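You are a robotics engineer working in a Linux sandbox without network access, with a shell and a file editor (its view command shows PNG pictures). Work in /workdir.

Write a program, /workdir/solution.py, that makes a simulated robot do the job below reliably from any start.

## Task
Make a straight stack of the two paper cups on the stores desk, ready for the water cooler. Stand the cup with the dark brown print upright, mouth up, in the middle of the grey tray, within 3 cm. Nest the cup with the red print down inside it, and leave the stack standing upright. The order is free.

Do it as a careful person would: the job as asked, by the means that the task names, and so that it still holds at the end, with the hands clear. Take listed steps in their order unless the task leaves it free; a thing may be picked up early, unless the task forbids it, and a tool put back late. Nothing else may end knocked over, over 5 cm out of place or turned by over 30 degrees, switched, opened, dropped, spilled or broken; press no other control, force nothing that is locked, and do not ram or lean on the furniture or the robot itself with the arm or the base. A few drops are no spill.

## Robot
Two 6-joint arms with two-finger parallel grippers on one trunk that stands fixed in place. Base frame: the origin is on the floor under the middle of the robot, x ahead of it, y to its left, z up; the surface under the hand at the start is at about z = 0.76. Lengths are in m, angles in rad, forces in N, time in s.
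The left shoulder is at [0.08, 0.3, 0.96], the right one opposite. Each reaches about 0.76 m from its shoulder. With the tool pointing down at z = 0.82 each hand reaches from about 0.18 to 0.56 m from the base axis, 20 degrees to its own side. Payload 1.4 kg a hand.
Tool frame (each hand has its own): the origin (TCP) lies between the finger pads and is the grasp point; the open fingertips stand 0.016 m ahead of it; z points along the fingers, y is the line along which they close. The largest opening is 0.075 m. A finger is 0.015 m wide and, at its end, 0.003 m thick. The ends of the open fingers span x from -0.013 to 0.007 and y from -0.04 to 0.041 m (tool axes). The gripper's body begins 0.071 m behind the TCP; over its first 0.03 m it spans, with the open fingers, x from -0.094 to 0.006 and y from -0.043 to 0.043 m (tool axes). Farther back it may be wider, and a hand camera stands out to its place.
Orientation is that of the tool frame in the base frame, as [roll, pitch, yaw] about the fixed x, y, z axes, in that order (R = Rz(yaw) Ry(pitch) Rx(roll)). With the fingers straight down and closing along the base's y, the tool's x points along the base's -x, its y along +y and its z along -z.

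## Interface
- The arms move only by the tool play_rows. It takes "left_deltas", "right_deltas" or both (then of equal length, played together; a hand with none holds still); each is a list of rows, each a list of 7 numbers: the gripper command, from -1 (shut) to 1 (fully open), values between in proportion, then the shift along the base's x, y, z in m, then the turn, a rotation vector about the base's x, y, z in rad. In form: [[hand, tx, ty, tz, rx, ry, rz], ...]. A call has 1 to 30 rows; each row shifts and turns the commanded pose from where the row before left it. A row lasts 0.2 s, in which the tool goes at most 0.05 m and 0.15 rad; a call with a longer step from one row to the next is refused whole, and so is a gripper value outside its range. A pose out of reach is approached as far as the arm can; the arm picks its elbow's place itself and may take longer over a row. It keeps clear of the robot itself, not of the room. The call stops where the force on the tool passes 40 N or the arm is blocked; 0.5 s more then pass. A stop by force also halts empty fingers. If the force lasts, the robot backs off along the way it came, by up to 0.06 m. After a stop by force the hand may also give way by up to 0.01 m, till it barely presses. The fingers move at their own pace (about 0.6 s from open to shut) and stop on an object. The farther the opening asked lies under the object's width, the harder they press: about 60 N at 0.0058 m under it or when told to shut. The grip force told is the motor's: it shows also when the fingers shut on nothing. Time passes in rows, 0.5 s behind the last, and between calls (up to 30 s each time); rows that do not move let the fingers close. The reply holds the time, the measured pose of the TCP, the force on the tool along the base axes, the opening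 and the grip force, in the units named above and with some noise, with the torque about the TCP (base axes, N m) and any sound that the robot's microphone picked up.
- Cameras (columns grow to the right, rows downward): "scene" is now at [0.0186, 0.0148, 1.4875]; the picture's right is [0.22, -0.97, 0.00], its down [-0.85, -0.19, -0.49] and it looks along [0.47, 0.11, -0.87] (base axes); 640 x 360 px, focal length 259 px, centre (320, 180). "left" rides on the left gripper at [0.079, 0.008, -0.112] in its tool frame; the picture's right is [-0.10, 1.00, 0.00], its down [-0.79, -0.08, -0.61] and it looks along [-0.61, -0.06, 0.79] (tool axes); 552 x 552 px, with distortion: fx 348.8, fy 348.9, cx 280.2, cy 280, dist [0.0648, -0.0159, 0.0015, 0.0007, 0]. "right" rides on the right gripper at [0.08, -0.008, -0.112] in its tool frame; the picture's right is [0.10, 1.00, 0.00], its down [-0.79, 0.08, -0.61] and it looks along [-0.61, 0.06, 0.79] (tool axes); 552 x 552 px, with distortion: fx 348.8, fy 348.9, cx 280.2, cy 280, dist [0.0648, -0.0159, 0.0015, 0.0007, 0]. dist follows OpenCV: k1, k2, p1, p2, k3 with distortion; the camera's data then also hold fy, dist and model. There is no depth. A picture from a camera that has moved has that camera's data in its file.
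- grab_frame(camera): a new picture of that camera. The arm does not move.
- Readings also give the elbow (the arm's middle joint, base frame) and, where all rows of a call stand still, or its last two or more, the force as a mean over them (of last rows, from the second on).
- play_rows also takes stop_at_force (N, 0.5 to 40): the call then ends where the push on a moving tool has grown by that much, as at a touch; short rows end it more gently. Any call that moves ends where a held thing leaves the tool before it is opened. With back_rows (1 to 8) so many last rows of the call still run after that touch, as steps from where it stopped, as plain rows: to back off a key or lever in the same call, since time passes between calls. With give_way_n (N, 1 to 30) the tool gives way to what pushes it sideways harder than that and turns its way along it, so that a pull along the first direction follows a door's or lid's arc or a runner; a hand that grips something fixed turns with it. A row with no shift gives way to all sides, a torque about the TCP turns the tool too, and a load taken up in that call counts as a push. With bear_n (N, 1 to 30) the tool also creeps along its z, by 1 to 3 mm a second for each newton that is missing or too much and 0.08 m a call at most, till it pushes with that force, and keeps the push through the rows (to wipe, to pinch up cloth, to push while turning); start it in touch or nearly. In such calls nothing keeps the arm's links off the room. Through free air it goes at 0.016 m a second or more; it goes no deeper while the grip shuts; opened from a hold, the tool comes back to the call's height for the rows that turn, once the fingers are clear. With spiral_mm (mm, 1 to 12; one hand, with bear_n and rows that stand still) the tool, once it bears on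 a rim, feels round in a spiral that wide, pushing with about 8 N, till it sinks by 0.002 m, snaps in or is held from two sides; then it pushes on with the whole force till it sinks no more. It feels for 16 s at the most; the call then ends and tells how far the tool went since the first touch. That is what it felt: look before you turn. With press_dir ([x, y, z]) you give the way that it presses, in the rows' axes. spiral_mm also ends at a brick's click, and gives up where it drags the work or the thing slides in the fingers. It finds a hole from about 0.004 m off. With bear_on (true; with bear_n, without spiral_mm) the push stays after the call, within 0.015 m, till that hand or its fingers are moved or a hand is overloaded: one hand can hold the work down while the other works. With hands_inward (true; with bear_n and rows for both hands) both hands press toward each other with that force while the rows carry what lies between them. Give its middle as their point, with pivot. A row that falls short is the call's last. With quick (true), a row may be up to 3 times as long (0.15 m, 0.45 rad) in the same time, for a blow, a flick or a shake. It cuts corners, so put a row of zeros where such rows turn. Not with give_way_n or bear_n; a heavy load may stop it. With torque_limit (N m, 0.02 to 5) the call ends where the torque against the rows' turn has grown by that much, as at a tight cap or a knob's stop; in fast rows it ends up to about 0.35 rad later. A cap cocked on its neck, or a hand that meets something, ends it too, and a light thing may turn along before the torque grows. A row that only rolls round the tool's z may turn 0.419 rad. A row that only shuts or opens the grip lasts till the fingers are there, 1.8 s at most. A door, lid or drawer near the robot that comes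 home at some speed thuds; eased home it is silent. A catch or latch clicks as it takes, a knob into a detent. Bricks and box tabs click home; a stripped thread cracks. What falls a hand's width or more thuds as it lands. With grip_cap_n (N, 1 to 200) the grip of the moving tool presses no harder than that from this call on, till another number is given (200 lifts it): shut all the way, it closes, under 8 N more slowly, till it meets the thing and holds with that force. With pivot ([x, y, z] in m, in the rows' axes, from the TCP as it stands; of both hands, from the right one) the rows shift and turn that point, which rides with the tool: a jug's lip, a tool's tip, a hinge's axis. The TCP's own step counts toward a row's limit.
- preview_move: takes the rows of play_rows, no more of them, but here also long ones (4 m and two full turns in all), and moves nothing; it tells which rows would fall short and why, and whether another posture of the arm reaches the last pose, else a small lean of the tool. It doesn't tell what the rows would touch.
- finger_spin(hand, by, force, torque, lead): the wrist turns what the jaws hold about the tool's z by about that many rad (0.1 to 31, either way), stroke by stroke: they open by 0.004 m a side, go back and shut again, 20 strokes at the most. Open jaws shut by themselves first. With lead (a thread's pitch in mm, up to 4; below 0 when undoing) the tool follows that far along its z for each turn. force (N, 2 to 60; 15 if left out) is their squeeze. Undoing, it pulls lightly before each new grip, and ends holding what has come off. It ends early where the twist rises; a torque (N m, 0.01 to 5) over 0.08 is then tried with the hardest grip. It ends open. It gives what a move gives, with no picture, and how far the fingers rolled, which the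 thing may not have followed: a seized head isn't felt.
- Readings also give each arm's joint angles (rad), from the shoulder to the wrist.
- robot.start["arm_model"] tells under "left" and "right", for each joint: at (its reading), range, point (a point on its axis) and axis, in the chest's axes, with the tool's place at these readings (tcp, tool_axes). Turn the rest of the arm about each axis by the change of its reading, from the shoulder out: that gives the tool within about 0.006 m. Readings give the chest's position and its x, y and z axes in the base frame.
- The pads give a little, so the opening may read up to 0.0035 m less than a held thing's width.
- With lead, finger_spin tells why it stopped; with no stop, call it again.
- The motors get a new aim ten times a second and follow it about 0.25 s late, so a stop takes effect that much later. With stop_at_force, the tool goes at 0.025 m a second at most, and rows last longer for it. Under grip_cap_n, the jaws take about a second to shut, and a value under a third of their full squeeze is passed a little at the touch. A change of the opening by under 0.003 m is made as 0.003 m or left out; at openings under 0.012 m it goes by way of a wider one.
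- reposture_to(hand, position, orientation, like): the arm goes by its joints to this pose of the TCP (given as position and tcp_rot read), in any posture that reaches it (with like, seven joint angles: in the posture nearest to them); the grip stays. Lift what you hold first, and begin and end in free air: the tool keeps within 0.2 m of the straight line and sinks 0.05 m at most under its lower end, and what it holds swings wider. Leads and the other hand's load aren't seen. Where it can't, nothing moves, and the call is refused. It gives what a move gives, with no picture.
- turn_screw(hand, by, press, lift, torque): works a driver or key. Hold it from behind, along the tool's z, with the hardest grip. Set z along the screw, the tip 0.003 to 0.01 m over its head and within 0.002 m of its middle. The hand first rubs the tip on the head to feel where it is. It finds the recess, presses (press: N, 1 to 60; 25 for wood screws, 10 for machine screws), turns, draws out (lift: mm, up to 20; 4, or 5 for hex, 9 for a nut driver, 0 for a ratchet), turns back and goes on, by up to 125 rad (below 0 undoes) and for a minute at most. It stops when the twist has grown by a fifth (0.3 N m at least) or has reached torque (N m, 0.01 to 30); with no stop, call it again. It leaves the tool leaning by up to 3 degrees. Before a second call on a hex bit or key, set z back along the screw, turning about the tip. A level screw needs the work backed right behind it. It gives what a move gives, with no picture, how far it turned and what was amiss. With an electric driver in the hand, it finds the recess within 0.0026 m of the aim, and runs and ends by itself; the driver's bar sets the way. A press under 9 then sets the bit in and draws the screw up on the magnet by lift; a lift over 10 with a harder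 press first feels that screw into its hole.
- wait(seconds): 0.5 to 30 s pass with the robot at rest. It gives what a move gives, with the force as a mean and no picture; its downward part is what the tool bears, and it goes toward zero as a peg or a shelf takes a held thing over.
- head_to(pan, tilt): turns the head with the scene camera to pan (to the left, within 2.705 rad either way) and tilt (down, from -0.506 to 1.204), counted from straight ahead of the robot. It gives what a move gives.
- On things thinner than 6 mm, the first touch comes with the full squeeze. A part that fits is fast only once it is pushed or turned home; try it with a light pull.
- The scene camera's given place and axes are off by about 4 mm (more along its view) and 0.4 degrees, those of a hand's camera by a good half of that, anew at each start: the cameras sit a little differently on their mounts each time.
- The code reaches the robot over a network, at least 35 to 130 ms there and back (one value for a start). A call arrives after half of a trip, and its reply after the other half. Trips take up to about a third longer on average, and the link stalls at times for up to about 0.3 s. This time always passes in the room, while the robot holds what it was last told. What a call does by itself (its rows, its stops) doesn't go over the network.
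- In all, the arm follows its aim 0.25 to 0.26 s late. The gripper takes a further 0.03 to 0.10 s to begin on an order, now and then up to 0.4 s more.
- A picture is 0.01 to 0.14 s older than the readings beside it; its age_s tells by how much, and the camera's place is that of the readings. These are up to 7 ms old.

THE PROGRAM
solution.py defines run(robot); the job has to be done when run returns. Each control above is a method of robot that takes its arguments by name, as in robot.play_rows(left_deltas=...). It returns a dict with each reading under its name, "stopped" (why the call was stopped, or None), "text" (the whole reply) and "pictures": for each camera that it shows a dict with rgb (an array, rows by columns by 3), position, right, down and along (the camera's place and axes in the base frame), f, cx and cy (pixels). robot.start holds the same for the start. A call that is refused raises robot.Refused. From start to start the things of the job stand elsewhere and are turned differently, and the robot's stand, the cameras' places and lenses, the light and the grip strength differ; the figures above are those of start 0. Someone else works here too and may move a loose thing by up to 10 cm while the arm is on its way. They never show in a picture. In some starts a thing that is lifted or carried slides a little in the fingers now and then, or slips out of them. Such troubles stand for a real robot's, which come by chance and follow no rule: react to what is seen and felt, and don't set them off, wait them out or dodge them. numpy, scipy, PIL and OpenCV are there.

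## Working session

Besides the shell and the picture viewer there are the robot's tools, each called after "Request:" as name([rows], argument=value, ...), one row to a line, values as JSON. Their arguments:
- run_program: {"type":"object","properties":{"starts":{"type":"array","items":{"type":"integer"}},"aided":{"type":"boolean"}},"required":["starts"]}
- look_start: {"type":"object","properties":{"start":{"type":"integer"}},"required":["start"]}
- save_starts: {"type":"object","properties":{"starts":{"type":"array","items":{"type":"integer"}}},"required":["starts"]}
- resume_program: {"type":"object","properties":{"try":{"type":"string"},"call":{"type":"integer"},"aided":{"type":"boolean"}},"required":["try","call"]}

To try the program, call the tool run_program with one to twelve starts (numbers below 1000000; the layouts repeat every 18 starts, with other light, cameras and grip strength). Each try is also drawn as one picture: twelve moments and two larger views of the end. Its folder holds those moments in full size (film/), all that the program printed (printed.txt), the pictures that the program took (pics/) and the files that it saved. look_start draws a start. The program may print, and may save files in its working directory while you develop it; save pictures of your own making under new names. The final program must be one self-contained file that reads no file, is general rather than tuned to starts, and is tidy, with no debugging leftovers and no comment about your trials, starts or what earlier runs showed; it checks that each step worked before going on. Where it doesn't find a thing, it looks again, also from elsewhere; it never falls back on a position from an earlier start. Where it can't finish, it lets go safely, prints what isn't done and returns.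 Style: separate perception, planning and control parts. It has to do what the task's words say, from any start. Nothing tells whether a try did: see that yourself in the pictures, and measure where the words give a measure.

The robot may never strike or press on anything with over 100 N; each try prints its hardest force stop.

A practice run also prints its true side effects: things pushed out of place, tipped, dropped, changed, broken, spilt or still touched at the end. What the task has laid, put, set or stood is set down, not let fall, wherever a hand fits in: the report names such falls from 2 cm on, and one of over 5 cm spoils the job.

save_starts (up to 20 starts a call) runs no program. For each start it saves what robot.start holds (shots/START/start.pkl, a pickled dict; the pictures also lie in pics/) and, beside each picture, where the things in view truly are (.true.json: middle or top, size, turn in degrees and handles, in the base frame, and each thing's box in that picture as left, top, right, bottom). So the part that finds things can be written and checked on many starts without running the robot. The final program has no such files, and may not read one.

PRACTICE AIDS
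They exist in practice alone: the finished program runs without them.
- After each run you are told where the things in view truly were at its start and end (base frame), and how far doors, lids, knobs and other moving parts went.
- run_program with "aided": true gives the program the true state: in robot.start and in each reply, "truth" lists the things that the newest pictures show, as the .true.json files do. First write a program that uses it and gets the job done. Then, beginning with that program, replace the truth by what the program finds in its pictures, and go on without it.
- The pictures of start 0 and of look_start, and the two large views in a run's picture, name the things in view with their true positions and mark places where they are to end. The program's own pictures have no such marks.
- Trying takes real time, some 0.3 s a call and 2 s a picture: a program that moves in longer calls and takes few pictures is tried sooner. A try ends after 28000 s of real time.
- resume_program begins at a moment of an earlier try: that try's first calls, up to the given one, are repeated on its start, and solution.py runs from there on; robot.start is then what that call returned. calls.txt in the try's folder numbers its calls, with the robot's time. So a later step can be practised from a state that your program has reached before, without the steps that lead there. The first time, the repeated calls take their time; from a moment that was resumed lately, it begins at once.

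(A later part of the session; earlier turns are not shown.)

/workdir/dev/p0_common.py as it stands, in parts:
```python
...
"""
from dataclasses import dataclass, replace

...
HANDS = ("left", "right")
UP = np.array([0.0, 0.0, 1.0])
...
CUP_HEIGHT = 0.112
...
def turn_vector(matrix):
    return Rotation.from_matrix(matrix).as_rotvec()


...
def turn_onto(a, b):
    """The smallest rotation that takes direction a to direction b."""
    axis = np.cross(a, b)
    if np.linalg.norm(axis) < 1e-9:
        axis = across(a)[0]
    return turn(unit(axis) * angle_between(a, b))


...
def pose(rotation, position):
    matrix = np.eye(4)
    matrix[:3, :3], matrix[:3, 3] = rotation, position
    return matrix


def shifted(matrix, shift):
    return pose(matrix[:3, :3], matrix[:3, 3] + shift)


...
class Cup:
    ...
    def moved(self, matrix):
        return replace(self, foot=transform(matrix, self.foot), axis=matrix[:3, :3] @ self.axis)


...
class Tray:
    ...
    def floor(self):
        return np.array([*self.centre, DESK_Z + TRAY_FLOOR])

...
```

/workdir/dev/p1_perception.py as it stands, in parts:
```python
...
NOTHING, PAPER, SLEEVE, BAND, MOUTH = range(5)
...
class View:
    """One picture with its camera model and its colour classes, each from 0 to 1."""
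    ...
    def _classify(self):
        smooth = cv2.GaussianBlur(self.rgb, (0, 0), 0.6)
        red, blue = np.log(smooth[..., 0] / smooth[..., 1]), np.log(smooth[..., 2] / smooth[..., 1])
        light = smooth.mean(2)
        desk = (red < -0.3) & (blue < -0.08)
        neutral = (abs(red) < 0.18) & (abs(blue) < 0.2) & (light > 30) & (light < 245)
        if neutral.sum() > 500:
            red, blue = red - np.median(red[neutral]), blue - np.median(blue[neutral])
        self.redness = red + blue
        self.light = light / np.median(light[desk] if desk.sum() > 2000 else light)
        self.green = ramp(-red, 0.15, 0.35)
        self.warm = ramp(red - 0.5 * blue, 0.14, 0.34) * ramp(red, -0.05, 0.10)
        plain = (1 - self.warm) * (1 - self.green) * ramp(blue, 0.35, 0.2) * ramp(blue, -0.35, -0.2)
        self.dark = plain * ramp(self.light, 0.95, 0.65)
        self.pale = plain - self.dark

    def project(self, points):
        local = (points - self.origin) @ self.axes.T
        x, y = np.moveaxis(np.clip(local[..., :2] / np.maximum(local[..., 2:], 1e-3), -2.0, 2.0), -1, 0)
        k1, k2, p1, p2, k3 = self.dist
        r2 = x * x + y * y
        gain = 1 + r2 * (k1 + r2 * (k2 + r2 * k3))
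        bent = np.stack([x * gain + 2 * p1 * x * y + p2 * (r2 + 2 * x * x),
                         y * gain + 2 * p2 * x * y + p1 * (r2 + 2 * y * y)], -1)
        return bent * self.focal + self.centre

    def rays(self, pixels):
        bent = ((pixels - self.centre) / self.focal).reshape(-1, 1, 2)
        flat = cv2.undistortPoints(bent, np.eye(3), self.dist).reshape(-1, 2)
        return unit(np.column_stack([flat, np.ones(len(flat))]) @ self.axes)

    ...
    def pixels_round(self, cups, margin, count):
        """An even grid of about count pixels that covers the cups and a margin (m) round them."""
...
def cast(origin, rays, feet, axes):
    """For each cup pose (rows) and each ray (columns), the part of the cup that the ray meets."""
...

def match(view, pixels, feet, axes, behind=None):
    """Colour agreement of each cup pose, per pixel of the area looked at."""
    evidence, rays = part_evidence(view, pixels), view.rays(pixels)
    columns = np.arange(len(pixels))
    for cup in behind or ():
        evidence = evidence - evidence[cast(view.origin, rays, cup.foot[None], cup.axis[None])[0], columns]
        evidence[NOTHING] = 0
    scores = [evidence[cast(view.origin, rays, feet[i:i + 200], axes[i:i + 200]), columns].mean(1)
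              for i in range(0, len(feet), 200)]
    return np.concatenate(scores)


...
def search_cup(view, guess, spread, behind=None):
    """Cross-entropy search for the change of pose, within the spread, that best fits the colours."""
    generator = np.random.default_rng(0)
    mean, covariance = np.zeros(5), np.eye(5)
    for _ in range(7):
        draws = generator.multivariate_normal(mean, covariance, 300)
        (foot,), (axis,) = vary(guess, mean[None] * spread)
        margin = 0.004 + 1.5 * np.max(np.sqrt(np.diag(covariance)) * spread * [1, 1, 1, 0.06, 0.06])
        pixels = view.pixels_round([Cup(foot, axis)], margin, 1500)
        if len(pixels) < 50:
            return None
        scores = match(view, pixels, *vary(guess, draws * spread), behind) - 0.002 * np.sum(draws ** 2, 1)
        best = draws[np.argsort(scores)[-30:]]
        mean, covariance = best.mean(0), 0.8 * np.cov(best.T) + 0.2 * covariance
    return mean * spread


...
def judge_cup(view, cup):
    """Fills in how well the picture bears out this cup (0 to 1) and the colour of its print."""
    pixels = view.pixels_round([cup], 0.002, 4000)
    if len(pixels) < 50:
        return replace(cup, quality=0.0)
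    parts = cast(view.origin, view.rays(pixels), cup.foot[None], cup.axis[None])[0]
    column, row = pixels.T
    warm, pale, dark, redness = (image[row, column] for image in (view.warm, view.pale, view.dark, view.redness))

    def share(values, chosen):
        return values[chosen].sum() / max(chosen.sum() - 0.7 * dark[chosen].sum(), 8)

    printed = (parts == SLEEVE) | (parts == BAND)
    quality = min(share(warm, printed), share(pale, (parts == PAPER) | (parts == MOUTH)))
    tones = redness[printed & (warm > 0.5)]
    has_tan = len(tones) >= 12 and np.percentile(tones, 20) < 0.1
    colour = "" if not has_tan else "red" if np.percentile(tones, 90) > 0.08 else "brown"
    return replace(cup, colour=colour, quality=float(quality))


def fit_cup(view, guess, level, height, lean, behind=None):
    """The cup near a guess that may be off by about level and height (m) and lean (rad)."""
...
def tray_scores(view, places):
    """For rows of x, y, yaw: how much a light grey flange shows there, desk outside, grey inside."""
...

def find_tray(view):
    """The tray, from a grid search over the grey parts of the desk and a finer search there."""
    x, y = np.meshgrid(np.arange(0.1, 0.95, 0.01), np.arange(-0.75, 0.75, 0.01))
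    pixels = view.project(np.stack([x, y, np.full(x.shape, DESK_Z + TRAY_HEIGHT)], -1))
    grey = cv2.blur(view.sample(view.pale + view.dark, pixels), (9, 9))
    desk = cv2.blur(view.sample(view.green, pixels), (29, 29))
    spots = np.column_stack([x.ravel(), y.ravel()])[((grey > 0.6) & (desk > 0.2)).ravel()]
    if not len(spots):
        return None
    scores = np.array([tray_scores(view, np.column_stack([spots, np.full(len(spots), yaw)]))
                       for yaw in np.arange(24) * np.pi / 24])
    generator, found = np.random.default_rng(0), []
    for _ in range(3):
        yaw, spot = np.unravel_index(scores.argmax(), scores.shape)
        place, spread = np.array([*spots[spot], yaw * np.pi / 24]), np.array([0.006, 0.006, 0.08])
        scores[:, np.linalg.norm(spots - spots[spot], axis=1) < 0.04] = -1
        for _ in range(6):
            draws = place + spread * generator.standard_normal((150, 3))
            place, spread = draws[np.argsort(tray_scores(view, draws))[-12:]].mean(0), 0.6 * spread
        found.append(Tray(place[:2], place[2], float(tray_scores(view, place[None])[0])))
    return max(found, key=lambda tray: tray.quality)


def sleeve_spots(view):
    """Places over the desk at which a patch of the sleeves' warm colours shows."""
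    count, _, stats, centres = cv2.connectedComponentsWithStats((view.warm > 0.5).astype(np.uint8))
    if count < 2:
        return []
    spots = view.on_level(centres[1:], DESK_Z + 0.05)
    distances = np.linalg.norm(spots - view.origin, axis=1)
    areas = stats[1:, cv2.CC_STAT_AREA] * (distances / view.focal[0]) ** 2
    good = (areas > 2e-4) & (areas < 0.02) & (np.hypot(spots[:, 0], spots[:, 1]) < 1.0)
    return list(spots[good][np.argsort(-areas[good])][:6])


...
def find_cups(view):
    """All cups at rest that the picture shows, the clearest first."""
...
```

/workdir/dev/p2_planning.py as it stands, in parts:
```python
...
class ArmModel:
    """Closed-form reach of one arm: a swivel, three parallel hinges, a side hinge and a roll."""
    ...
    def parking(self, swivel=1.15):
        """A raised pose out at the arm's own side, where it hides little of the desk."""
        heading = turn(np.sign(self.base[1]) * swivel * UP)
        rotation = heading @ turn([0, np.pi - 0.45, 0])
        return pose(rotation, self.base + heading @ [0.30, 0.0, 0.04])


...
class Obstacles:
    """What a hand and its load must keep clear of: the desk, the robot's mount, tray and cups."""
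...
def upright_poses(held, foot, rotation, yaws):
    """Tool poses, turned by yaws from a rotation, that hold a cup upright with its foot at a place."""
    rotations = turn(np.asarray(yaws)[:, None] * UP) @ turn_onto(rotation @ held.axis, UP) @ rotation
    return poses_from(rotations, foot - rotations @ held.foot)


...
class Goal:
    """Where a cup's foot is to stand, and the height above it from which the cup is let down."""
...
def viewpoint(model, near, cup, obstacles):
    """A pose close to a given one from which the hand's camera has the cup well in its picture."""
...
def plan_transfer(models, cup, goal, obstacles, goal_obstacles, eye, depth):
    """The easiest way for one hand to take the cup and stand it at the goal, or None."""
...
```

```bash
cd /workdir/dev; python3 - <<'E'
s=open('p1_perception.py').read()
s=s.replace('''def match(view, pixels, feet, axes, behind=None):''','''def match(view, pixels, feet, axes):''')
a=s.index("    for cup in behind or ():");b=s.index("    scores = [evidence[cast")
s=s[:a]+s[b:]
s=s.replace(", behind=None","").replace(", behind)",")")
s=s.replace('''        self.pale = plain - self.dark
''','''        self.pale = plain - self.dark
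        self.blind = 0.7 * self.dark

    def without(self, cup, parts=(PAPER, SLEEVE, BAND, MOUTH)):
        """A copy in which these parts of a cup count as something that is in the way."""
        pixels = self.pixels_round([cup], 0.004, self.size.prod())
        mask = np.zeros(self.rgb.shape[:2], np.float32)
        if len(pixels):
            met = cast(self.origin, self.rays(pixels), cup.foot[None], cup.axis[None])[0]
            mask[pixels[:, 1], pixels[:, 0]] = np.isin(met, parts)
        view = copy.copy(self)
        view.warm, view.pale = self.warm * (1 - mask), self.pale * (1 - mask)
        view.dark, view.blind = np.maximum(self.dark, mask), np.maximum(self.blind, mask)
        return view
''')
s=s.replace("warm, pale, dark, redness = (image[row, column] for image in (view.warm, view.pale, view.dark, view.redness))","warm, pale, blind, redness = (image[row, column] for image in (view.warm, view.pale, view.blind, view.redness))")
s=s.replace("0.7 * dark[chosen].sum()","blind[chosen].sum()")
a=s.index("    generator, found = np.random");b=s.index("def sleeve_spots")
s=s[:a]+'''    found = []
    for _ in range(3):
        yaw, spot = np.unravel_index(scores.argmax(), scores.shape)
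        scores[:, np.linalg.norm(spots - spots[spot], axis=1) < 0.04] = -1
        found.append(fit_tray(view, Tray(spots[spot], yaw * np.pi / 24)))
    return max(found, key=lambda tray: tray.quality)


'''+s[b:]
s=s.replace('''def find_tray(view):''','''def fit_tray(view, guess):
    generator = np.random.default_rng(0)
    place, spread = np.array([*guess.centre, guess.yaw]), np.array([0.006, 0.006, 0.08])
    for _ in range(6):
        draws = place + spread * generator.standard_normal((150, 3))
        place, spread = draws[np.argsort(tray_scores(view, draws))[-12:]].mean(0), 0.6 * spread
    return Tray(place[:2], place[2], float(tray_scores(view, place[None])[0]))


def find_tray(view):''')
open('p1_perception.py','w').write(s)
s=open('p0_common.py').read()
s=s.replace("from dataclasses","import copy\nfrom dataclasses")
open('p0_common.py','w').write(s)
E
cat > p3_control.py <<'E'
# ---------------------------------------------------------------------------------------------
# Control
# ---------------------------------------------------------------------------------------------

FULL_OPENING = 0.075
PINCH_FORCE = 16.0
BRISK, STEADY, GENTLE = 0.032, 0.020, 0.009


class Setback(Exception):
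    """A step did not work out; the job goes on from a new look at the desk."""


class Rig:
    """The robot's controls, with its newest readings."""

    def __init__(self, robot):
        self.robot, self.reading = robot, dict(robot.start)
        self.openings = {hand: FULL_OPENING for hand in HANDS}

    def tool(self, hand):
        rotation = Rotation.from_euler("xyz", self.reading[hand + "_tcp_rot"]).as_matrix()
        return pose(rotation, self.reading[hand + "_position"])

    def width(self, hand):
        return self.reading[hand + "_gripper_width"]

    def look(self, camera):
        self.reading.update(self.robot.grab_frame(camera=camera))
        return View(self.reading["pictures"][camera])

    def turn_head(self, pan, tilt):
        self.reading.update(self.robot.head_to(pan=float(pan), tilt=float(np.clip(tilt, 0.5, 1.2))))

    def play(self, hand, steps, **options):
        command = 2 * self.openings[hand] / FULL_OPENING - 1
        rows = [[float(value) for value in (command, *step)] for step in steps]
        for first in range(0, len(rows), 30):
            try:
                self.reading.update(self.robot.play_rows(**{hand + "_deltas": rows[first:first + 30]}, **options))
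            except self.robot.Refused as refusal:
                raise Setback(f"a move was refused: {refusal}") from refusal
            if self.reading["stopped"]:
                raise Setback(f"a move was stopped: {self.reading['stopped']}")

    def grip(self, hand, opening):
        self.openings[hand] = opening
        self.play(hand, [np.zeros(6)], grip_cap_n=PINCH_FORCE)

    def go(self, hand, *targets, pace=STEADY):
        """Straight legs through the targets, each eased in and out; pace is the longest step (m)."""
        steps, start = [], self.tool(hand)
        for target in targets:
            leg = np.concatenate([target[:3, 3] - start[:3, 3], turn_vector(target[:3, :3] @ start[:3, :3].T)])
            length = max(np.linalg.norm(leg[:3]) / pace, np.linalg.norm(leg[3:]) / (4 * pace))
            count = int(np.ceil(length)) + (length > 1)
            weights = np.ones(max(count, 1))
            weights[[0, -1]] = 0.5
            steps += list(np.outer(weights / weights.sum(), leg))
            start = target
        self.play(hand, steps)

    def settle(self, hand, target, tolerance=0.002, tries=2):
        """Makes up for what the soft joints fell short of."""
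        for _ in range(tries):
            now = self.tool(hand)
            twist = np.linalg.norm(turn_vector(target[:3, :3] @ now[:3, :3].T))
            if max(np.linalg.norm(target[:3, 3] - now[:3, 3]), 0.1 * twist) < tolerance:
                return
            self.go(hand, target, pace=GENTLE)

    def travel(self, hand, target):
        """Takes an empty hand up, across above everything on the desk, and down to the target."""
        start = self.tool(hand)
        up, over = (shifted(end, max(TRAVEL_Z - end[2, 3], 0) * UP) for end in (start, target))
        self.go(hand, up, over, target, pace=BRISK)


E
cat > p4_job.py <<'E'
# ---------------------------------------------------------------------------------------------
# The job
# ---------------------------------------------------------------------------------------------

class Load:
    """A pinched cup. The hand's camera tells how it sits in the fingers; link takes that pose to
    the one that agrees with the scene camera, which makes up for the errors of the arm's readings."""

    def __init__(self, hand, seen, agreed):
        self.hand, self.seen, self.link = hand, seen, np.eye(4)
        self.agree(agreed)

    @property
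    def held(self):
        return self.seen.moved(self.link)

    def agree(self, cup):
        rotation = turn_onto(self.seen.axis, cup.axis)
        self.link = pose(rotation, cup.middle - rotation @ self.seen.middle)


class Job:
    def __init__(self, robot):
        self.rig = Rig(robot)
        self.models = {hand: ArmModel(robot.start, hand) for hand in HANDS}
        self.tray = self.brown = self.red = self.eye = None

    def park(self):
        for hand, model in self.models.items():
            if np.linalg.norm(self.rig.tool(hand)[:3, 3] - model.parking()[:3, 3]) > 0.03:
                self.rig.travel(hand, model.parking())

    def survey(self):
        self.park()
        view = self.rig.look("scene")
        self.eye, self.tray = view.origin, find_tray(view)
        cups = find_cups(view)
        self.brown, self.red = (next((cup for cup in cups if cup.colour == colour), None) for colour in ("brown", "red"))
        dbg("survey", self.tray, *cups)  #DBG

    def cup_from_hand(self, hand, guess, slack, lean):
        cup = fit_cup(self.rig.look(hand), guess, slack, slack, lean)
        dbg("hand", cup, "moved", (cup.middle - guess.middle) * 1e3)  #DBG
        return cup

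    def take(self, plan, cup, obstacles):
        rig, hand = self.rig, plan.hand
        grasp = plan.pinch.on(cup, plan.outward[None])[0]
        rig.openings[hand] = PINCH_OPENING
        rig.travel(hand, viewpoint(self.models[hand], shifted(grasp, APPROACH * cup.axis), cup, obstacles))
        seen = self.cup_from_hand(hand, cup, 0.012, 0.07)
        if seen.quality < 0.55 or seen.colour != cup.colour or np.linalg.norm(seen.middle - cup.middle) > 0.035:
            raise Setback("the cup is not where it was")

        def aim():
            tcp, level = rig.tool(hand)[:3, 3], turn_onto(seen.axis, cup.axis)
            target = plan.pinch.on(seen, plan.outward[None])[0]
            return pose(target[:3, :3], tcp + level @ (target[:3, 3] - tcp))

        grasp = aim()
        rig.go(hand, shifted(grasp, 0.035 * cup.axis))
        rig.settle(hand, shifted(grasp, 0.030 * cup.axis), 0.004, 1)
        rig.go(hand, grasp, pace=GENTLE)
        for _ in range(3):
            seen = self.cup_from_hand(hand, seen, 0.005, 0.04)
            if seen.quality < 0.55:
                raise Setback("the cup is not at the fingers")
            grasp = aim()
            miss = grasp[:3, 3] - rig.tool(hand)[:3, 3]
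            dbg("miss", miss * 1e3)  #DBG
            if abs(miss @ cup.axis) < 0.002 and np.linalg.norm(miss) < 0.004:
                break
            rig.go(hand, grasp, pace=GENTLE)
            rig.settle(hand, grasp, 0.0015, 1)
        to_tool = np.linalg.inv(rig.tool(hand))
        load = Load(hand, seen.moved(to_tool), cup.moved(to_tool))
        rig.grip(hand, 0.0)
        return load

    def check(self, load):
        tool = self.rig.tool(load.hand)
        if self.rig.width(load.hand) < 0.001:
            raise Setback("the fingers hold nothing")
        seen = self.cup_from_hand(load.hand, load.seen.moved(tool), 0.005, 0.08)
        if seen.quality < 0.55:
            raise Setback("the cup is not in the fingers")
        load.seen = seen.moved(np.linalg.inv(tool))
        dbg("in hand", load.seen.mouth * 1e3, load.seen.axis, "width", self.rig.width(load.hand))  #DBG

    def sight(self, load, nest, slack):
        """Finds the held cup and its goal in one scene picture; gives where its foot is to go."""
        self.check(load)
        view, tool = self.rig.look("scene"), self.rig.tool(load.hand)
        guess = load.held.moved(tool)
        cup = fit_cup(view.without(self.brown, (PAPER, SLEEVE, BAND)) if nest else view, guess, slack, 0.001, 0.05)
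        dbg("scene held", cup, "moved", (cup.middle - guess.middle) * 1e3, "free z", fit_cup(view, cup, 0.005, 0.02, 0.05))  #DBG
        if cup.quality > 0.5:
            load.agree(cup.moved(np.linalg.inv(tool)))
        if nest:
            self.brown = fit_cup(view.without(cup), self.brown, 0.004, 0.001, 0.005)
            dbg("scene brown", self.brown)  #DBG
            return self.brown.foot
        self.tray = fit_tray(view, self.tray)
        dbg("scene tray", self.tray)  #DBG
        return self.tray.floor

    def put(self, plan, load, goal, nest):
        rig, hand = self.rig, plan.hand
        foot = np.array([*goal.foot[:2], goal.foot[2] - 0.02 * nest])
        entry = CUP_HEIGHT + 0.022 if nest else 0.075

        def holding(height, rotation):
            return upright_poses(load.held, foot + height * UP, rotation, [0.0])[0]

        start = rig.tool(hand)
        rig.go(hand, shifted(start, (entry + 0.01) * UP))
        self.check(load)
        rig.go(hand, holding(entry + 0.005, plan.placing[:3, :3]))
        rotation = plan.placing[:3, :3]
        for height in ((entry, 0.075, 0.040) if nest else (entry, 0.025)):
            for attempt in range(4):
                if attempt or height != entry:
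                    target = holding(height, rig.tool(hand)[:3, :3])
                    rig.go(hand, target, pace=GENTLE)
                    rig.settle(hand, target, 0.002, 1)
                foot = self.sight(load, nest, 0.01 if height == entry else 0.004)
                cup = load.held.moved(rig.tool(hand))
                off = np.linalg.norm((cup.foot - foot)[:2])
                dbg("height", height, "off", (cup.foot - foot) * 1e3, "tilt", np.degrees(cup.tilt))  #DBG
                if off < 0.004 and cup.tilt < 0.05:
                    break
        target = holding(0.021 if nest else -0.002, rig.tool(hand)[:3, :3])
        rig.go(hand, target, pace=GENTLE)
        rig.settle(hand, target, 0.002, 1)
        self.sight(load, nest, 0.003)  #DBG
        cup = load.held.moved(rig.tool(hand))
        rig.grip(hand, 0.03)
        rig.look(hand); dbg("released")  #DBG
        rig.go(hand, shifted(rig.tool(hand), 0.055 * UP))
        rig.go(hand, viewpoint(self.models[hand], rig.tool(hand), cup, Obstacles(self.tray, [])))  #DBG
        self.cup_from_hand(hand, cup, 0.012, 0.07)  #DBG

    def transfer(self, cup, nest):
        other = self.brown if nest else self.red
        obstacles = Obstacles(self.tray, [other] if other else [])
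        goal = Goal(self.brown.foot + 0.02 * UP, CUP_HEIGHT + 0.005) if nest else Goal(self.tray.floor, 0.08)
        plan = plan_transfer(self.models.values(), cup, goal, obstacles, Obstacles(self.tray, []) if nest else obstacles,
                             self.eye, 0.0 if nest else 0.004)
        dbg("plan", plan.hand, np.degrees(plan.pinch.slant), plan.pinch.side, plan.cost)  #DBG
        self.put(plan, self.take(plan, cup, obstacles), goal, nest)

    def work(self):
        self.rig.turn_head(0.0, 1.0)
        for _ in range(6):
            try:
                self.survey()
                if self.brown is None or self.brown.tilt > 0.2:
                    return
                if np.linalg.norm(self.brown.foot[:2] - self.tray.centre) > 0.02:
                    self.transfer(self.brown, False)
                elif self.red is not None and self.red.tilt < 0.2:
                    self.brown.foot[2] = self.tray.floor[2]
                    self.transfer(self.red, True)
                else:
                    return
            except Setback as setback:
                print("Setback:", setback)
                for hand in HANDS:
                    self.rig.grip(hand, PINCH_OPENING)


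def run(robot):
    robot = Spy(robot)  #DBG
    Job(robot).work()
    robot.save()  #DBG
E
cat > dbg_tail.py <<'E'


import pickle
np.set_printoptions(precision=1,suppress=True,linewidth=200)
SPY=[]
class Spy:
    def __init__(s,robot): s._r=robot;s.log=[];s.n=0;s.truth=None;s.t=0;SPY.append(s)
    def __getattr__(s,name):
        f=getattr(s._r,name)
        if name in('start','Refused'): return f
        def call(**k):
            r=f(**k);s.n+=1;s.t=r.get('t',s.t)
            if name=='grab_frame': s.truth=r.get('truth')
            s.log.append((s.n,name,{a:b for a,b in k.items() if 'deltas' not in a},{a:b for a,b in r.items() if a not in('pictures','text')}))
            if r.get('stopped') or 'sound' in r.get('text',''): print('   !!',s.n,r.get('stopped'),[l for l in r['text'].split('\n') if 'sound' in l])
            return r
        return call
    def save(s): pickle.dump(s.log,open('log.pkl','wb'))
def dbg(*a):
    s=SPY[-1] if SPY else None
    out=[]
    for x in a:
        if isinstance(x,Cup):
            o=f"[{x.colour} {x.middle*1e3} ax{np.degrees(x.axis[:2])} t{np.degrees(x.tilt):.0f} q{x.quality:.2f}"
            T=[t for t in (s and s.truth) or [] if t['name']=='paper cup' and 'centre' in t]
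            if T:
                t=min(T,key=lambda t:np.linalg.norm(x.middle-t['centre']));o+=f" ERR{(x.middle-t['centre'])*1e3} t{t.get('tilt')}"
            out.append(o+']')
        elif isinstance(x,Tray): out.append(f"[tray {x.centre*1e3} q{x.quality:.2f}]")
        elif isinstance(x,float): out.append(f'{x:.4g}')
        else: out.append(str(x))
    if a[0]=='released' and s.truth: out.append(str([(t['centre'],t.get('tilt')) for t in s.truth if t['name']=='paper cup' and 'centre' in t]))
    print(f"{s.n if s else 0:3d} {s.t if s else 0:5.1f}",*out)
E
cat > build.py <<'E'
import glob,sys,os
os.chdir(os.path.dirname(os.path.abspath(__file__)))
s=''.join(open(f).read() for f in sorted(glob.glob('p[0-9]_*.py')))
if 'final' in sys.argv: s=''.join(l for l in s.splitlines(True) if '#DBG' not in l)
else: s+=open('dbg_tail.py').read()
compile(s,'solution','exec');open('../solution.py','w').write(s);print(len(s.splitlines()),'lines')
E
python3 build.py; python3 -c "
import pickle;print(list(pickle.load(open('../runs/003_start0/log.pkl','rb'))[0][2]))"
```

```text
1046 lines
['stopped', 'text', 'taken', 'truth', 'pictures']
```

Request:
run_program(starts=[0], aided=true)

```text
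start 0: the program ran to its end; ended at 96 s after 75 calls; force stops 0; side effects: none; picture: runs/004_start0/film.png
truly, at the start (base frame, m): paper cup middle [0.371, 0.194, 0.816], turned -123.0 degrees; count parts tray top [0.4, -0.016, 0.764], turned 162.0 degrees; paper cup middle [0.563, -0.193, 0.816], turned 68.0 degrees; count sheet middle [0.485, -0.35, 0.76], its own corners [[0.371, -0.291, 0.76], [0.391, -0.438, 0.76], [0.599, -0.409, 0.76], [0.579, -0.262, 0.761]], 100% lying open; ink pad middle [0.485, 0.4, 0.766], turned -90.0 degrees; stores desk cards drawer middle [0.399, 0.262, 0.647], slid to 0.0 (shut 0.0, open 0.288); stores desk pens drawer middle [0.399, -0.458, 0.647], slid to 0.0 (shut 0.0, open 0.288); received stamp middle [0.665, 0.33, 0.795], turned -90.0 degrees; parts tray middle [0.4, -0.016, 0.785], turned 162.0 degrees; pen middle [0.705, -0.206, 0.765], turned -70.0 degrees; clipboard middle [0.515, -0.65, 0.769], turned -100.0 degrees; marker pen middle [0.765, -0.436, 0.769], turned -100.0 degrees
truly, at the end (base frame, m): paper cup middle [0.403, -0.011, 0.82], turned -115.0 degrees; paper cup middle [0.403, -0.011, 0.848], turned 65.0 degrees; ink pad middle [0.485, 0.4, 0.766], turned -90.0 degrees; clipboard middle [0.515, -0.65, 0.769], turned -100.0 degrees; stores desk pens drawer middle [0.399, -0.458, 0.647], slid to 0.0 (shut 0.0, open 0.288)
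truly, parts that move: stores desk cards drawer slides from 0 (shut) to 288 (open) mm: 0 at the start, 0 to 0 on the way, 0 at the end; stores desk pens drawer slides from 0 (shut) to 288 (open) mm: 0 at the start, 0 to 0 on the way, 0 at the end
[-5.4 -2.8  6.7] t1]
 52  74.3 scene brown [brown [400.  -18.7 820.1] ax[-0.  -0.1] t0 q0.79 ERR[-1.  -4.7  0.1] t0]
 52  74.3 height 0.134 off [ -0.3  -0.3 132.7] tilt 0.1029
 55  78.1 hand [red [399.2 -21.5 893. ] ax[0.8 1. ] t1 q0.95 ERR[-1.8 -5.5 -1. ] t1] moved [-0.3 -1.3  3.3]
 55  78.1 in hand [-0.6 43.7  7.8] [-0.5  0.1 -0.9] width 0.0025
 56  78.1 scene held [red [400.4 -18.9 895.9] ax[-3.2 -1.1] t3 q0.91 ERR[-0.6 -2.9  1.9] t1] moved [1.6 1.2 0.2] free z [red [393.3 -19.3 902.7] ax[ 0.2 -0.6] t1 q0.88 ERR[-7.7 -3.3  8.7] t1]
 56  78.1 scene brown [brown [400.  -17.9 820.1] ax[-0.1 -0.1] t0 q0.76 ERR[-1.  -3.9  0.1] t0]
 56  78.1 height 0.075 off [ 3.5 -0.1 75.9] tilt 3.357
 59  80.6 hand [red [399.4 -18.8 890.5] ax[4.6 1.1] t5 q0.97 ERR[-0.6 -3.8 -1.5] t3] moved [-0.2  2.  -1.1]
 59  80.6 in hand [-0.5 44.4  9. ] [-0.5  0.1 -0.9] width 0.0025
 60  80.6 scene held [red [400.3 -17.7 893.5] ax[0.5 0.4] t1 q0.90 ERR[ 0.3 -2.7  1.5] t3] moved [-0.5 -1.5  0.1] free z [red [394.8 -18.1 899.7] ax[2.4 0.8] t3 q0.90 ERR[-5.2 -3.1  7.7] t3]
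 60  80.6 scene brown [brown [399.8 -18.2 820.1] ax[-0.1 -0.1] t0 q0.71 ERR[-1.2 -4.2  0.1] t0]
 60  80.6 height 0.075 off [-0.   0.  73.4] tilt 0.5891
 63  83.7 hand [brown [395.7 -22.5 856.8] ax[6.8 3.4] t8 q0.67 ERR[-5.3 -8.5 -1.2] t3] moved [-3.7 -4.4  0.8]
 63  83.7 in hand [ 0.4 43.1  7.8] [-0.5  0.2 -0.8] width 0.0025
 64  83.7 scene held [brown [399.2 -18.8 859.7] ax[1.8 1.9] t3 q0.79 ERR[-1.8 -4.8  1.7] t3] moved [2.6 2.6 0.2] free z [brown [398.2 -19.6 862.5] ax[0.9 2.5] t3 q0.54 ERR[-2.8 -5.6  4.5] t3]
 64  83.7 scene brown [brown [398.8 -19.3 820.1] ax[-0.1 -0.1] t0 q0.77 ERR[-1.2 -5.3  0.1] t0]
 64  83.7 height 0.04 off [-1.4 -1.5 39.7] tilt 2.597
 67  86.5 hand [brown [397.7 -20.7 828.9] ax[-0.5 -2.4] t2 q0.87 ERR[-8.3 -8.7  7.9] t2] moved [ -3.7  -1.2 -15.3]
 67  86.5 in hand [14.9 37.7 16.4] [-0.5  0.1 -0.9] width 0.0025
 68  86.5 scene held [ [402.1 -15.4 831.8] ax[-5.6 -3.3] t7 q0.32 ERR[-3.9 -4.4 10.8] t2] moved [-0.2  1.4 -0. ] free z [brown [401.4 -15.  827.3] ax[-1.  -2.1] t2 q0.86 ERR[-4.6 -4.   6.3] t2]
 68  86.5 scene brown [ [399.4 -16.9 820.1] ax[-0.1 -0.1] t0 q0.25 ERR[-6.6 -5.9 -0.9] t2]
 70  88.1 released [([0.403, -0.011, 0.82], 0), ([0.403, -0.011, 0.847], 0)]
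 73  90.6 hand [brown [395.1 -19.6 835.7] ax[-4.2 -3.2] t5 q0.84 ERR[ -7.9  -8.6 -12.3] t0] moved [-7.2 -2.9  3.8]
 75  95.6 survey [tray [396.2 -19. ] q0.68] [brown [403.  -15.6 816.1] ax[-0.1 -0.1] t0 q0.83 ERR[ 0.  -4.6 -3.9] t0]
```

```bash
cd /workdir; head -52 runs/004_start0/printed.txt | cut -c1-210; P=runs/004_start0/pics; ls $P | grep png | tail -8; wc -l dev/p*.py
```

```text
  4   9.5 survey [tray [397.2 -20. ] q0.92] [red [ 564.6 -198.7  817.5] ax[-0.1  0.1] t0 q0.86 ERR[ 1.6 -5.7  1.5] t0] [brown [367.8 190.9 817.4] ax[-0.   0.1] t0 q0.75 ERR[-3.2 -3.1  1.4] t0]
  4   9.5 plan right 45 -1 0.1555
  6  18.1 hand [brown [371.  186.1 817.3] ax[0.4 0.7] t1 q0.88 ERR[-0.  -7.9  1.3] t0] moved [ 3.2 -4.8 -0.1]
  9  20.9 hand [brown [371.3 187.9 815.6] ax[0.5 2.4] t2 q0.99 ERR[ 0.3 -6.1 -0.4] t0] moved [ 0.3  1.9 -1.7]
  9  20.9 miss [-1.3  2.1 -6.2]
 12  23.3 hand [brown [371.7 188.7 815.5] ax[0.4 2.4] t2 q0.97 ERR[ 0.7 -5.3 -0.5] t0] moved [ 0.5  0.8 -0. ]
 12  23.3 miss [ 1.6 -0.3  1.9]
 15  29.0 hand [brown [371.1 187.5 883.9] ax[1.3 6.7] t7 q0.99 ERR[ 1.1 -6.5  0.9] t5] moved [-1.2  0.9 -0.3]
 15  29.0 in hand [-2.5 44.4  2.3] [-0.7  0.1 -0.7] width 0.0049
 17  32.2 hand [brown [403.  -20.  906.1] ax[-0.2  1.8] t2 q0.99 ERR[ 1.  -4.   0.1] t1] moved [-0.6 -0.  -0. ]
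 17  32.2 in hand [-2.3 44.9  2.1] [-0.7  0.1 -0.7] width 0.0049
 18  32.2 scene held [brown [399.3 -19.  908.4] ax[-0.4  0.8] t1 q0.80 ERR[-2.7 -3.   2.4] t1] moved [ 0.4 -0.5  0.3] free z [brown [395.  -19.2 915.5] ax[-1.   0.8] t1 q0.80 ERR[-7.  -3.2  9.5] t1]
 18  32.2 scene tray [tray [396.4 -19.9] q0.74]
 18  32.2 height 0.075 off [ 3.3  0.1 88.4] tilt 0.9257
 21  36.4 hand [brown [399.6 -18.3 839.8] ax[-0.5 -1.4] t2 q0.97 ERR[ 0.6 -4.3 -0.2] t3] moved [ 1.5  3.2 -0.4]
 21  36.4 in hand [-2.6 44.7  3. ] [-0.7  0.1 -0.7] width 0.0047
 22  36.4 scene held [brown [396.3 -18.1 842.4] ax[-1.  -2.3] t3 q0.82 ERR[-2.7 -4.1  2.4] t3] moved [ 0.5 -0.7  0.2] free z [brown [393.7 -18.3 847.4] ax[-1.3 -2.2] t3 q0.80 ERR[-5.3 -4.3  7.4] t3]
 22  36.4 scene tray [tray [396.9 -18.4] q0.68]
 22  36.4 height 0.025 off [ 0.4  2.5 22.5] tilt 2.558
 25  39.3 hand [brown [400.9 -16.4 820.3] ax[1.  0.4] t1 q0.94 ERR[-1.1 -1.4 -0.7] t1] moved [-1.   0.9  0.2]
 25  39.3 in hand [-3.2 45.4  3.4] [-0.7  0.1 -0.7] width 0.0047
 26  39.3 scene held [brown [399.5 -18.3 823.2] ax[ 0.5 -1.2] t1 q0.81 ERR[-2.5 -3.3  2.2] t1] moved [ 1.8 -2.2  0.3] free z [brown [396.7 -18.4 829. ] ax[ 0.2 -1.2] t1 q0.81 ERR[-5.3 -3.4  8. ] t1]
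 26  39.3 scene tray [tray [396.8 -18.8] q0.75]
 28  40.9 released [([0.401, -0.014, 0.82], 0), ([0.563, -0.193, 0.816], 0)]
 31  43.8 hand [brown [399.2 -17.5 823.8] ax[ 0.8 -0.6] t1 q0.96 ERR[-1.8 -3.5  3.8] t0] moved [-0.3  0.9  0.6]
 33  49.0 survey [tray [398.6 -19.3] q0.80] [red [ 564.5 -198.5  817.6] ax[-0.   0.1] t0 q0.86 ERR[ 1.5 -5.5  1.6] t0] [brown [402.  -19.3 817.1] ax[ 0.  -0.1] t0 q0.78 ERR[ 1.  -5.3 -2.9] t0]
 33  49.0 plan right 35 -1 0.1675
 35  55.9 hand [red [ 557.6 -193.6  817.2] ax[1.5 0.2] t2 q0.94 ERR[-5.4 -0.6  1.2] t0] moved [-6.9  4.9 -0.4]
 39  59.8 hand [red [ 559.2 -194.1  815.6] ax[1.5 0.5] t2 q0.98 ERR[-3.8 -1.1 -0.4] t0] moved [ 1.6 -0.5 -1.6]
 39  59.8 miss [ -1.1  -1.4 -14.1]
 42  62.1 hand [red [ 559.7 -194.2  815.6] ax[1.5 0.5] t2 q0.98 ERR[-3.3 -1.2 -0.4] t0] moved [ 0.5 -0.1  0. ]
 42  62.1 miss [-0.2 -0.3  0.9]
 45  68.1 hand [red [ 563.  -193.2  959.1] ax[1.4 0.4] t1 q0.98 ERR[-3.  -0.2 -0.9] t0] moved [ 4.2  1.7 -0.1]
 45  68.1 in hand [-0.7 42.9  5.6] [-0.6  0.1 -0.8] width 0.003
 47  71.7 hand [red [404.3 -13.  950.3] ax[-1.9  1. ] t2 q0.97 ERR[-2.7 -5.  -1.7] t4] moved [ 4.5  0.3 -1.7]
 47  71.7 in hand [-0.4 43.4  7.5] [-0.5  0.1 -0.8] width 0.0025
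 48  71.7 scene held [red [405.4 -11.1 952.8] ax[-3.9  0.5] t4 q0.87 ERR[-1.6 -3.1  0.8] t4] moved [-3.8  6.2  0.3] free z [red [401.6 -11.1 958.5] ax[-4.3  0.2] t4 q0.88 ERR[-5.4 -3.1  6.5] t4]
 48  71.7 scene brown [brown [400.1 -19.3 820. ] ax[-0.  -0.1] t0 q0.79 ERR[-0.9 -5.3 -0. ] t0]
 48  71.7 height 0.134 off [  9.1   7.6 132.9] tilt 3.913
 51  74.3 hand [red [399.9 -20.3 949.9] ax[2.2 1.6] t3 q0.98 ERR[-0.1 -4.3 -4.1] t1] moved [ 1.9  1.3 -3.4]
 51  74.3 in hand [-0.8 45.1 11.9] [-0.5  0.2 -0.8] width 0.0025
 52  74.3 scene held [red [399.6 -18.9 952.7] ax[-0.  -0.1] t0 q0.88 ERR[-0.4 -2.9 -1.3] t1] moved [-1.7 -0.5  0.4] free z [red [394.6 -18.8 960.7] ax[-0.7 -0.5] t1 q0.90 ERR[-5.4 -2.8  6.7] t1]
 52  74.3 scene brown [brown [400.  -18.7 820.1] ax[-0.  -0.1] t0 q0.79 ERR[-1.  -4.7  0.1] t0]
 52  74.3 height 0.134 off [ -0.3  -0.3 132.7] tilt 0.1029
 55  78.1 hand [red [399.2 -21.5 893. ] ax[0.8 1. ] t1 q0.95 ERR[-1.8 -5.5 -1. ] t1] moved [-0.3 -1.3  3.3]
 55  78.1 in hand [-0.6 43.7  7.8] [-0.5  0.1 -0.9] width 0.0025
 56  78.1 scene held [red [400.4 -18.9 895.9] ax[-3.2 -1.1] t3 q0.91 ERR[-0.6 -2.9  1.9] t1] moved [1.6 1.2 0.2] free z [red [393.3 -19.3 902.7] ax[ 0.2 -0.6] t1 q0.88 ERR[-7.7 -3.3  8.7] t1]
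 56  78.1 scene brown [brown [400.  -17.9 820.1] ax[-0.1 -0.1] t0 q0.76 ERR[-1.  -3.9  0.1] t0]
 56  78.1 height 0.075 off [ 3.5 -0.1 75.9] tilt 3.357
 59  80.6 hand [red [399.4 -18.8 890.5] ax[4.6 1.1] t5 q0.97 ERR[-0.6 -3.8 -1.5] t3] moved [-0.2  2.  -1.1]
 59  80.6 in hand [-0.5 44.4  9. ] [-0.5  0.1 -0.9] width 0.0025
 60  80.6 scene held [red [400.3 -17.7 893.5] ax[0.5 0.4] t1 q0.90 ERR[ 0.3 -2.7  1.5] t3] moved [-0.5 -1.5  0.1] free z [red [394.8 -18.1 899.7] ax[2.4 0.8] t3 q0.90 ERR[-5.2 -3.1  7.7] t3]
068_scene.png
071_right.png
072_scene.png
075_right.png
076_scene.png
078_right.png
081_right.png
084_scene.png
  122 dev/p0_common.py
  407 dev/p1_perception.py
  231 dev/p2_planning.py
   78 dev/p3_control.py
  175 dev/p4_job.py
 1013 total
```

```bash
cd /workdir; P=runs/004_start0/pics; python3 - <<'E'
import cv2,numpy as np
P='/workdir/runs/004_start0/pics/'
a=[cv2.imread(P+f)[0:400,120:520] for f in('071_right.png','078_right.png','081_right.png')]
b=[cv2.resize(cv2.imread(P+f)[110:210,280:380],None,fx=4,fy=4,interpolation=cv2.INTER_CUBIC) for f in('068_scene.png','072_scene.png','084_scene.png')]
cv2.imwrite('pics/a.png',np.vstack([np.hstack(a),np.hstack(b)]))
E
```

```text
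(no output)
```

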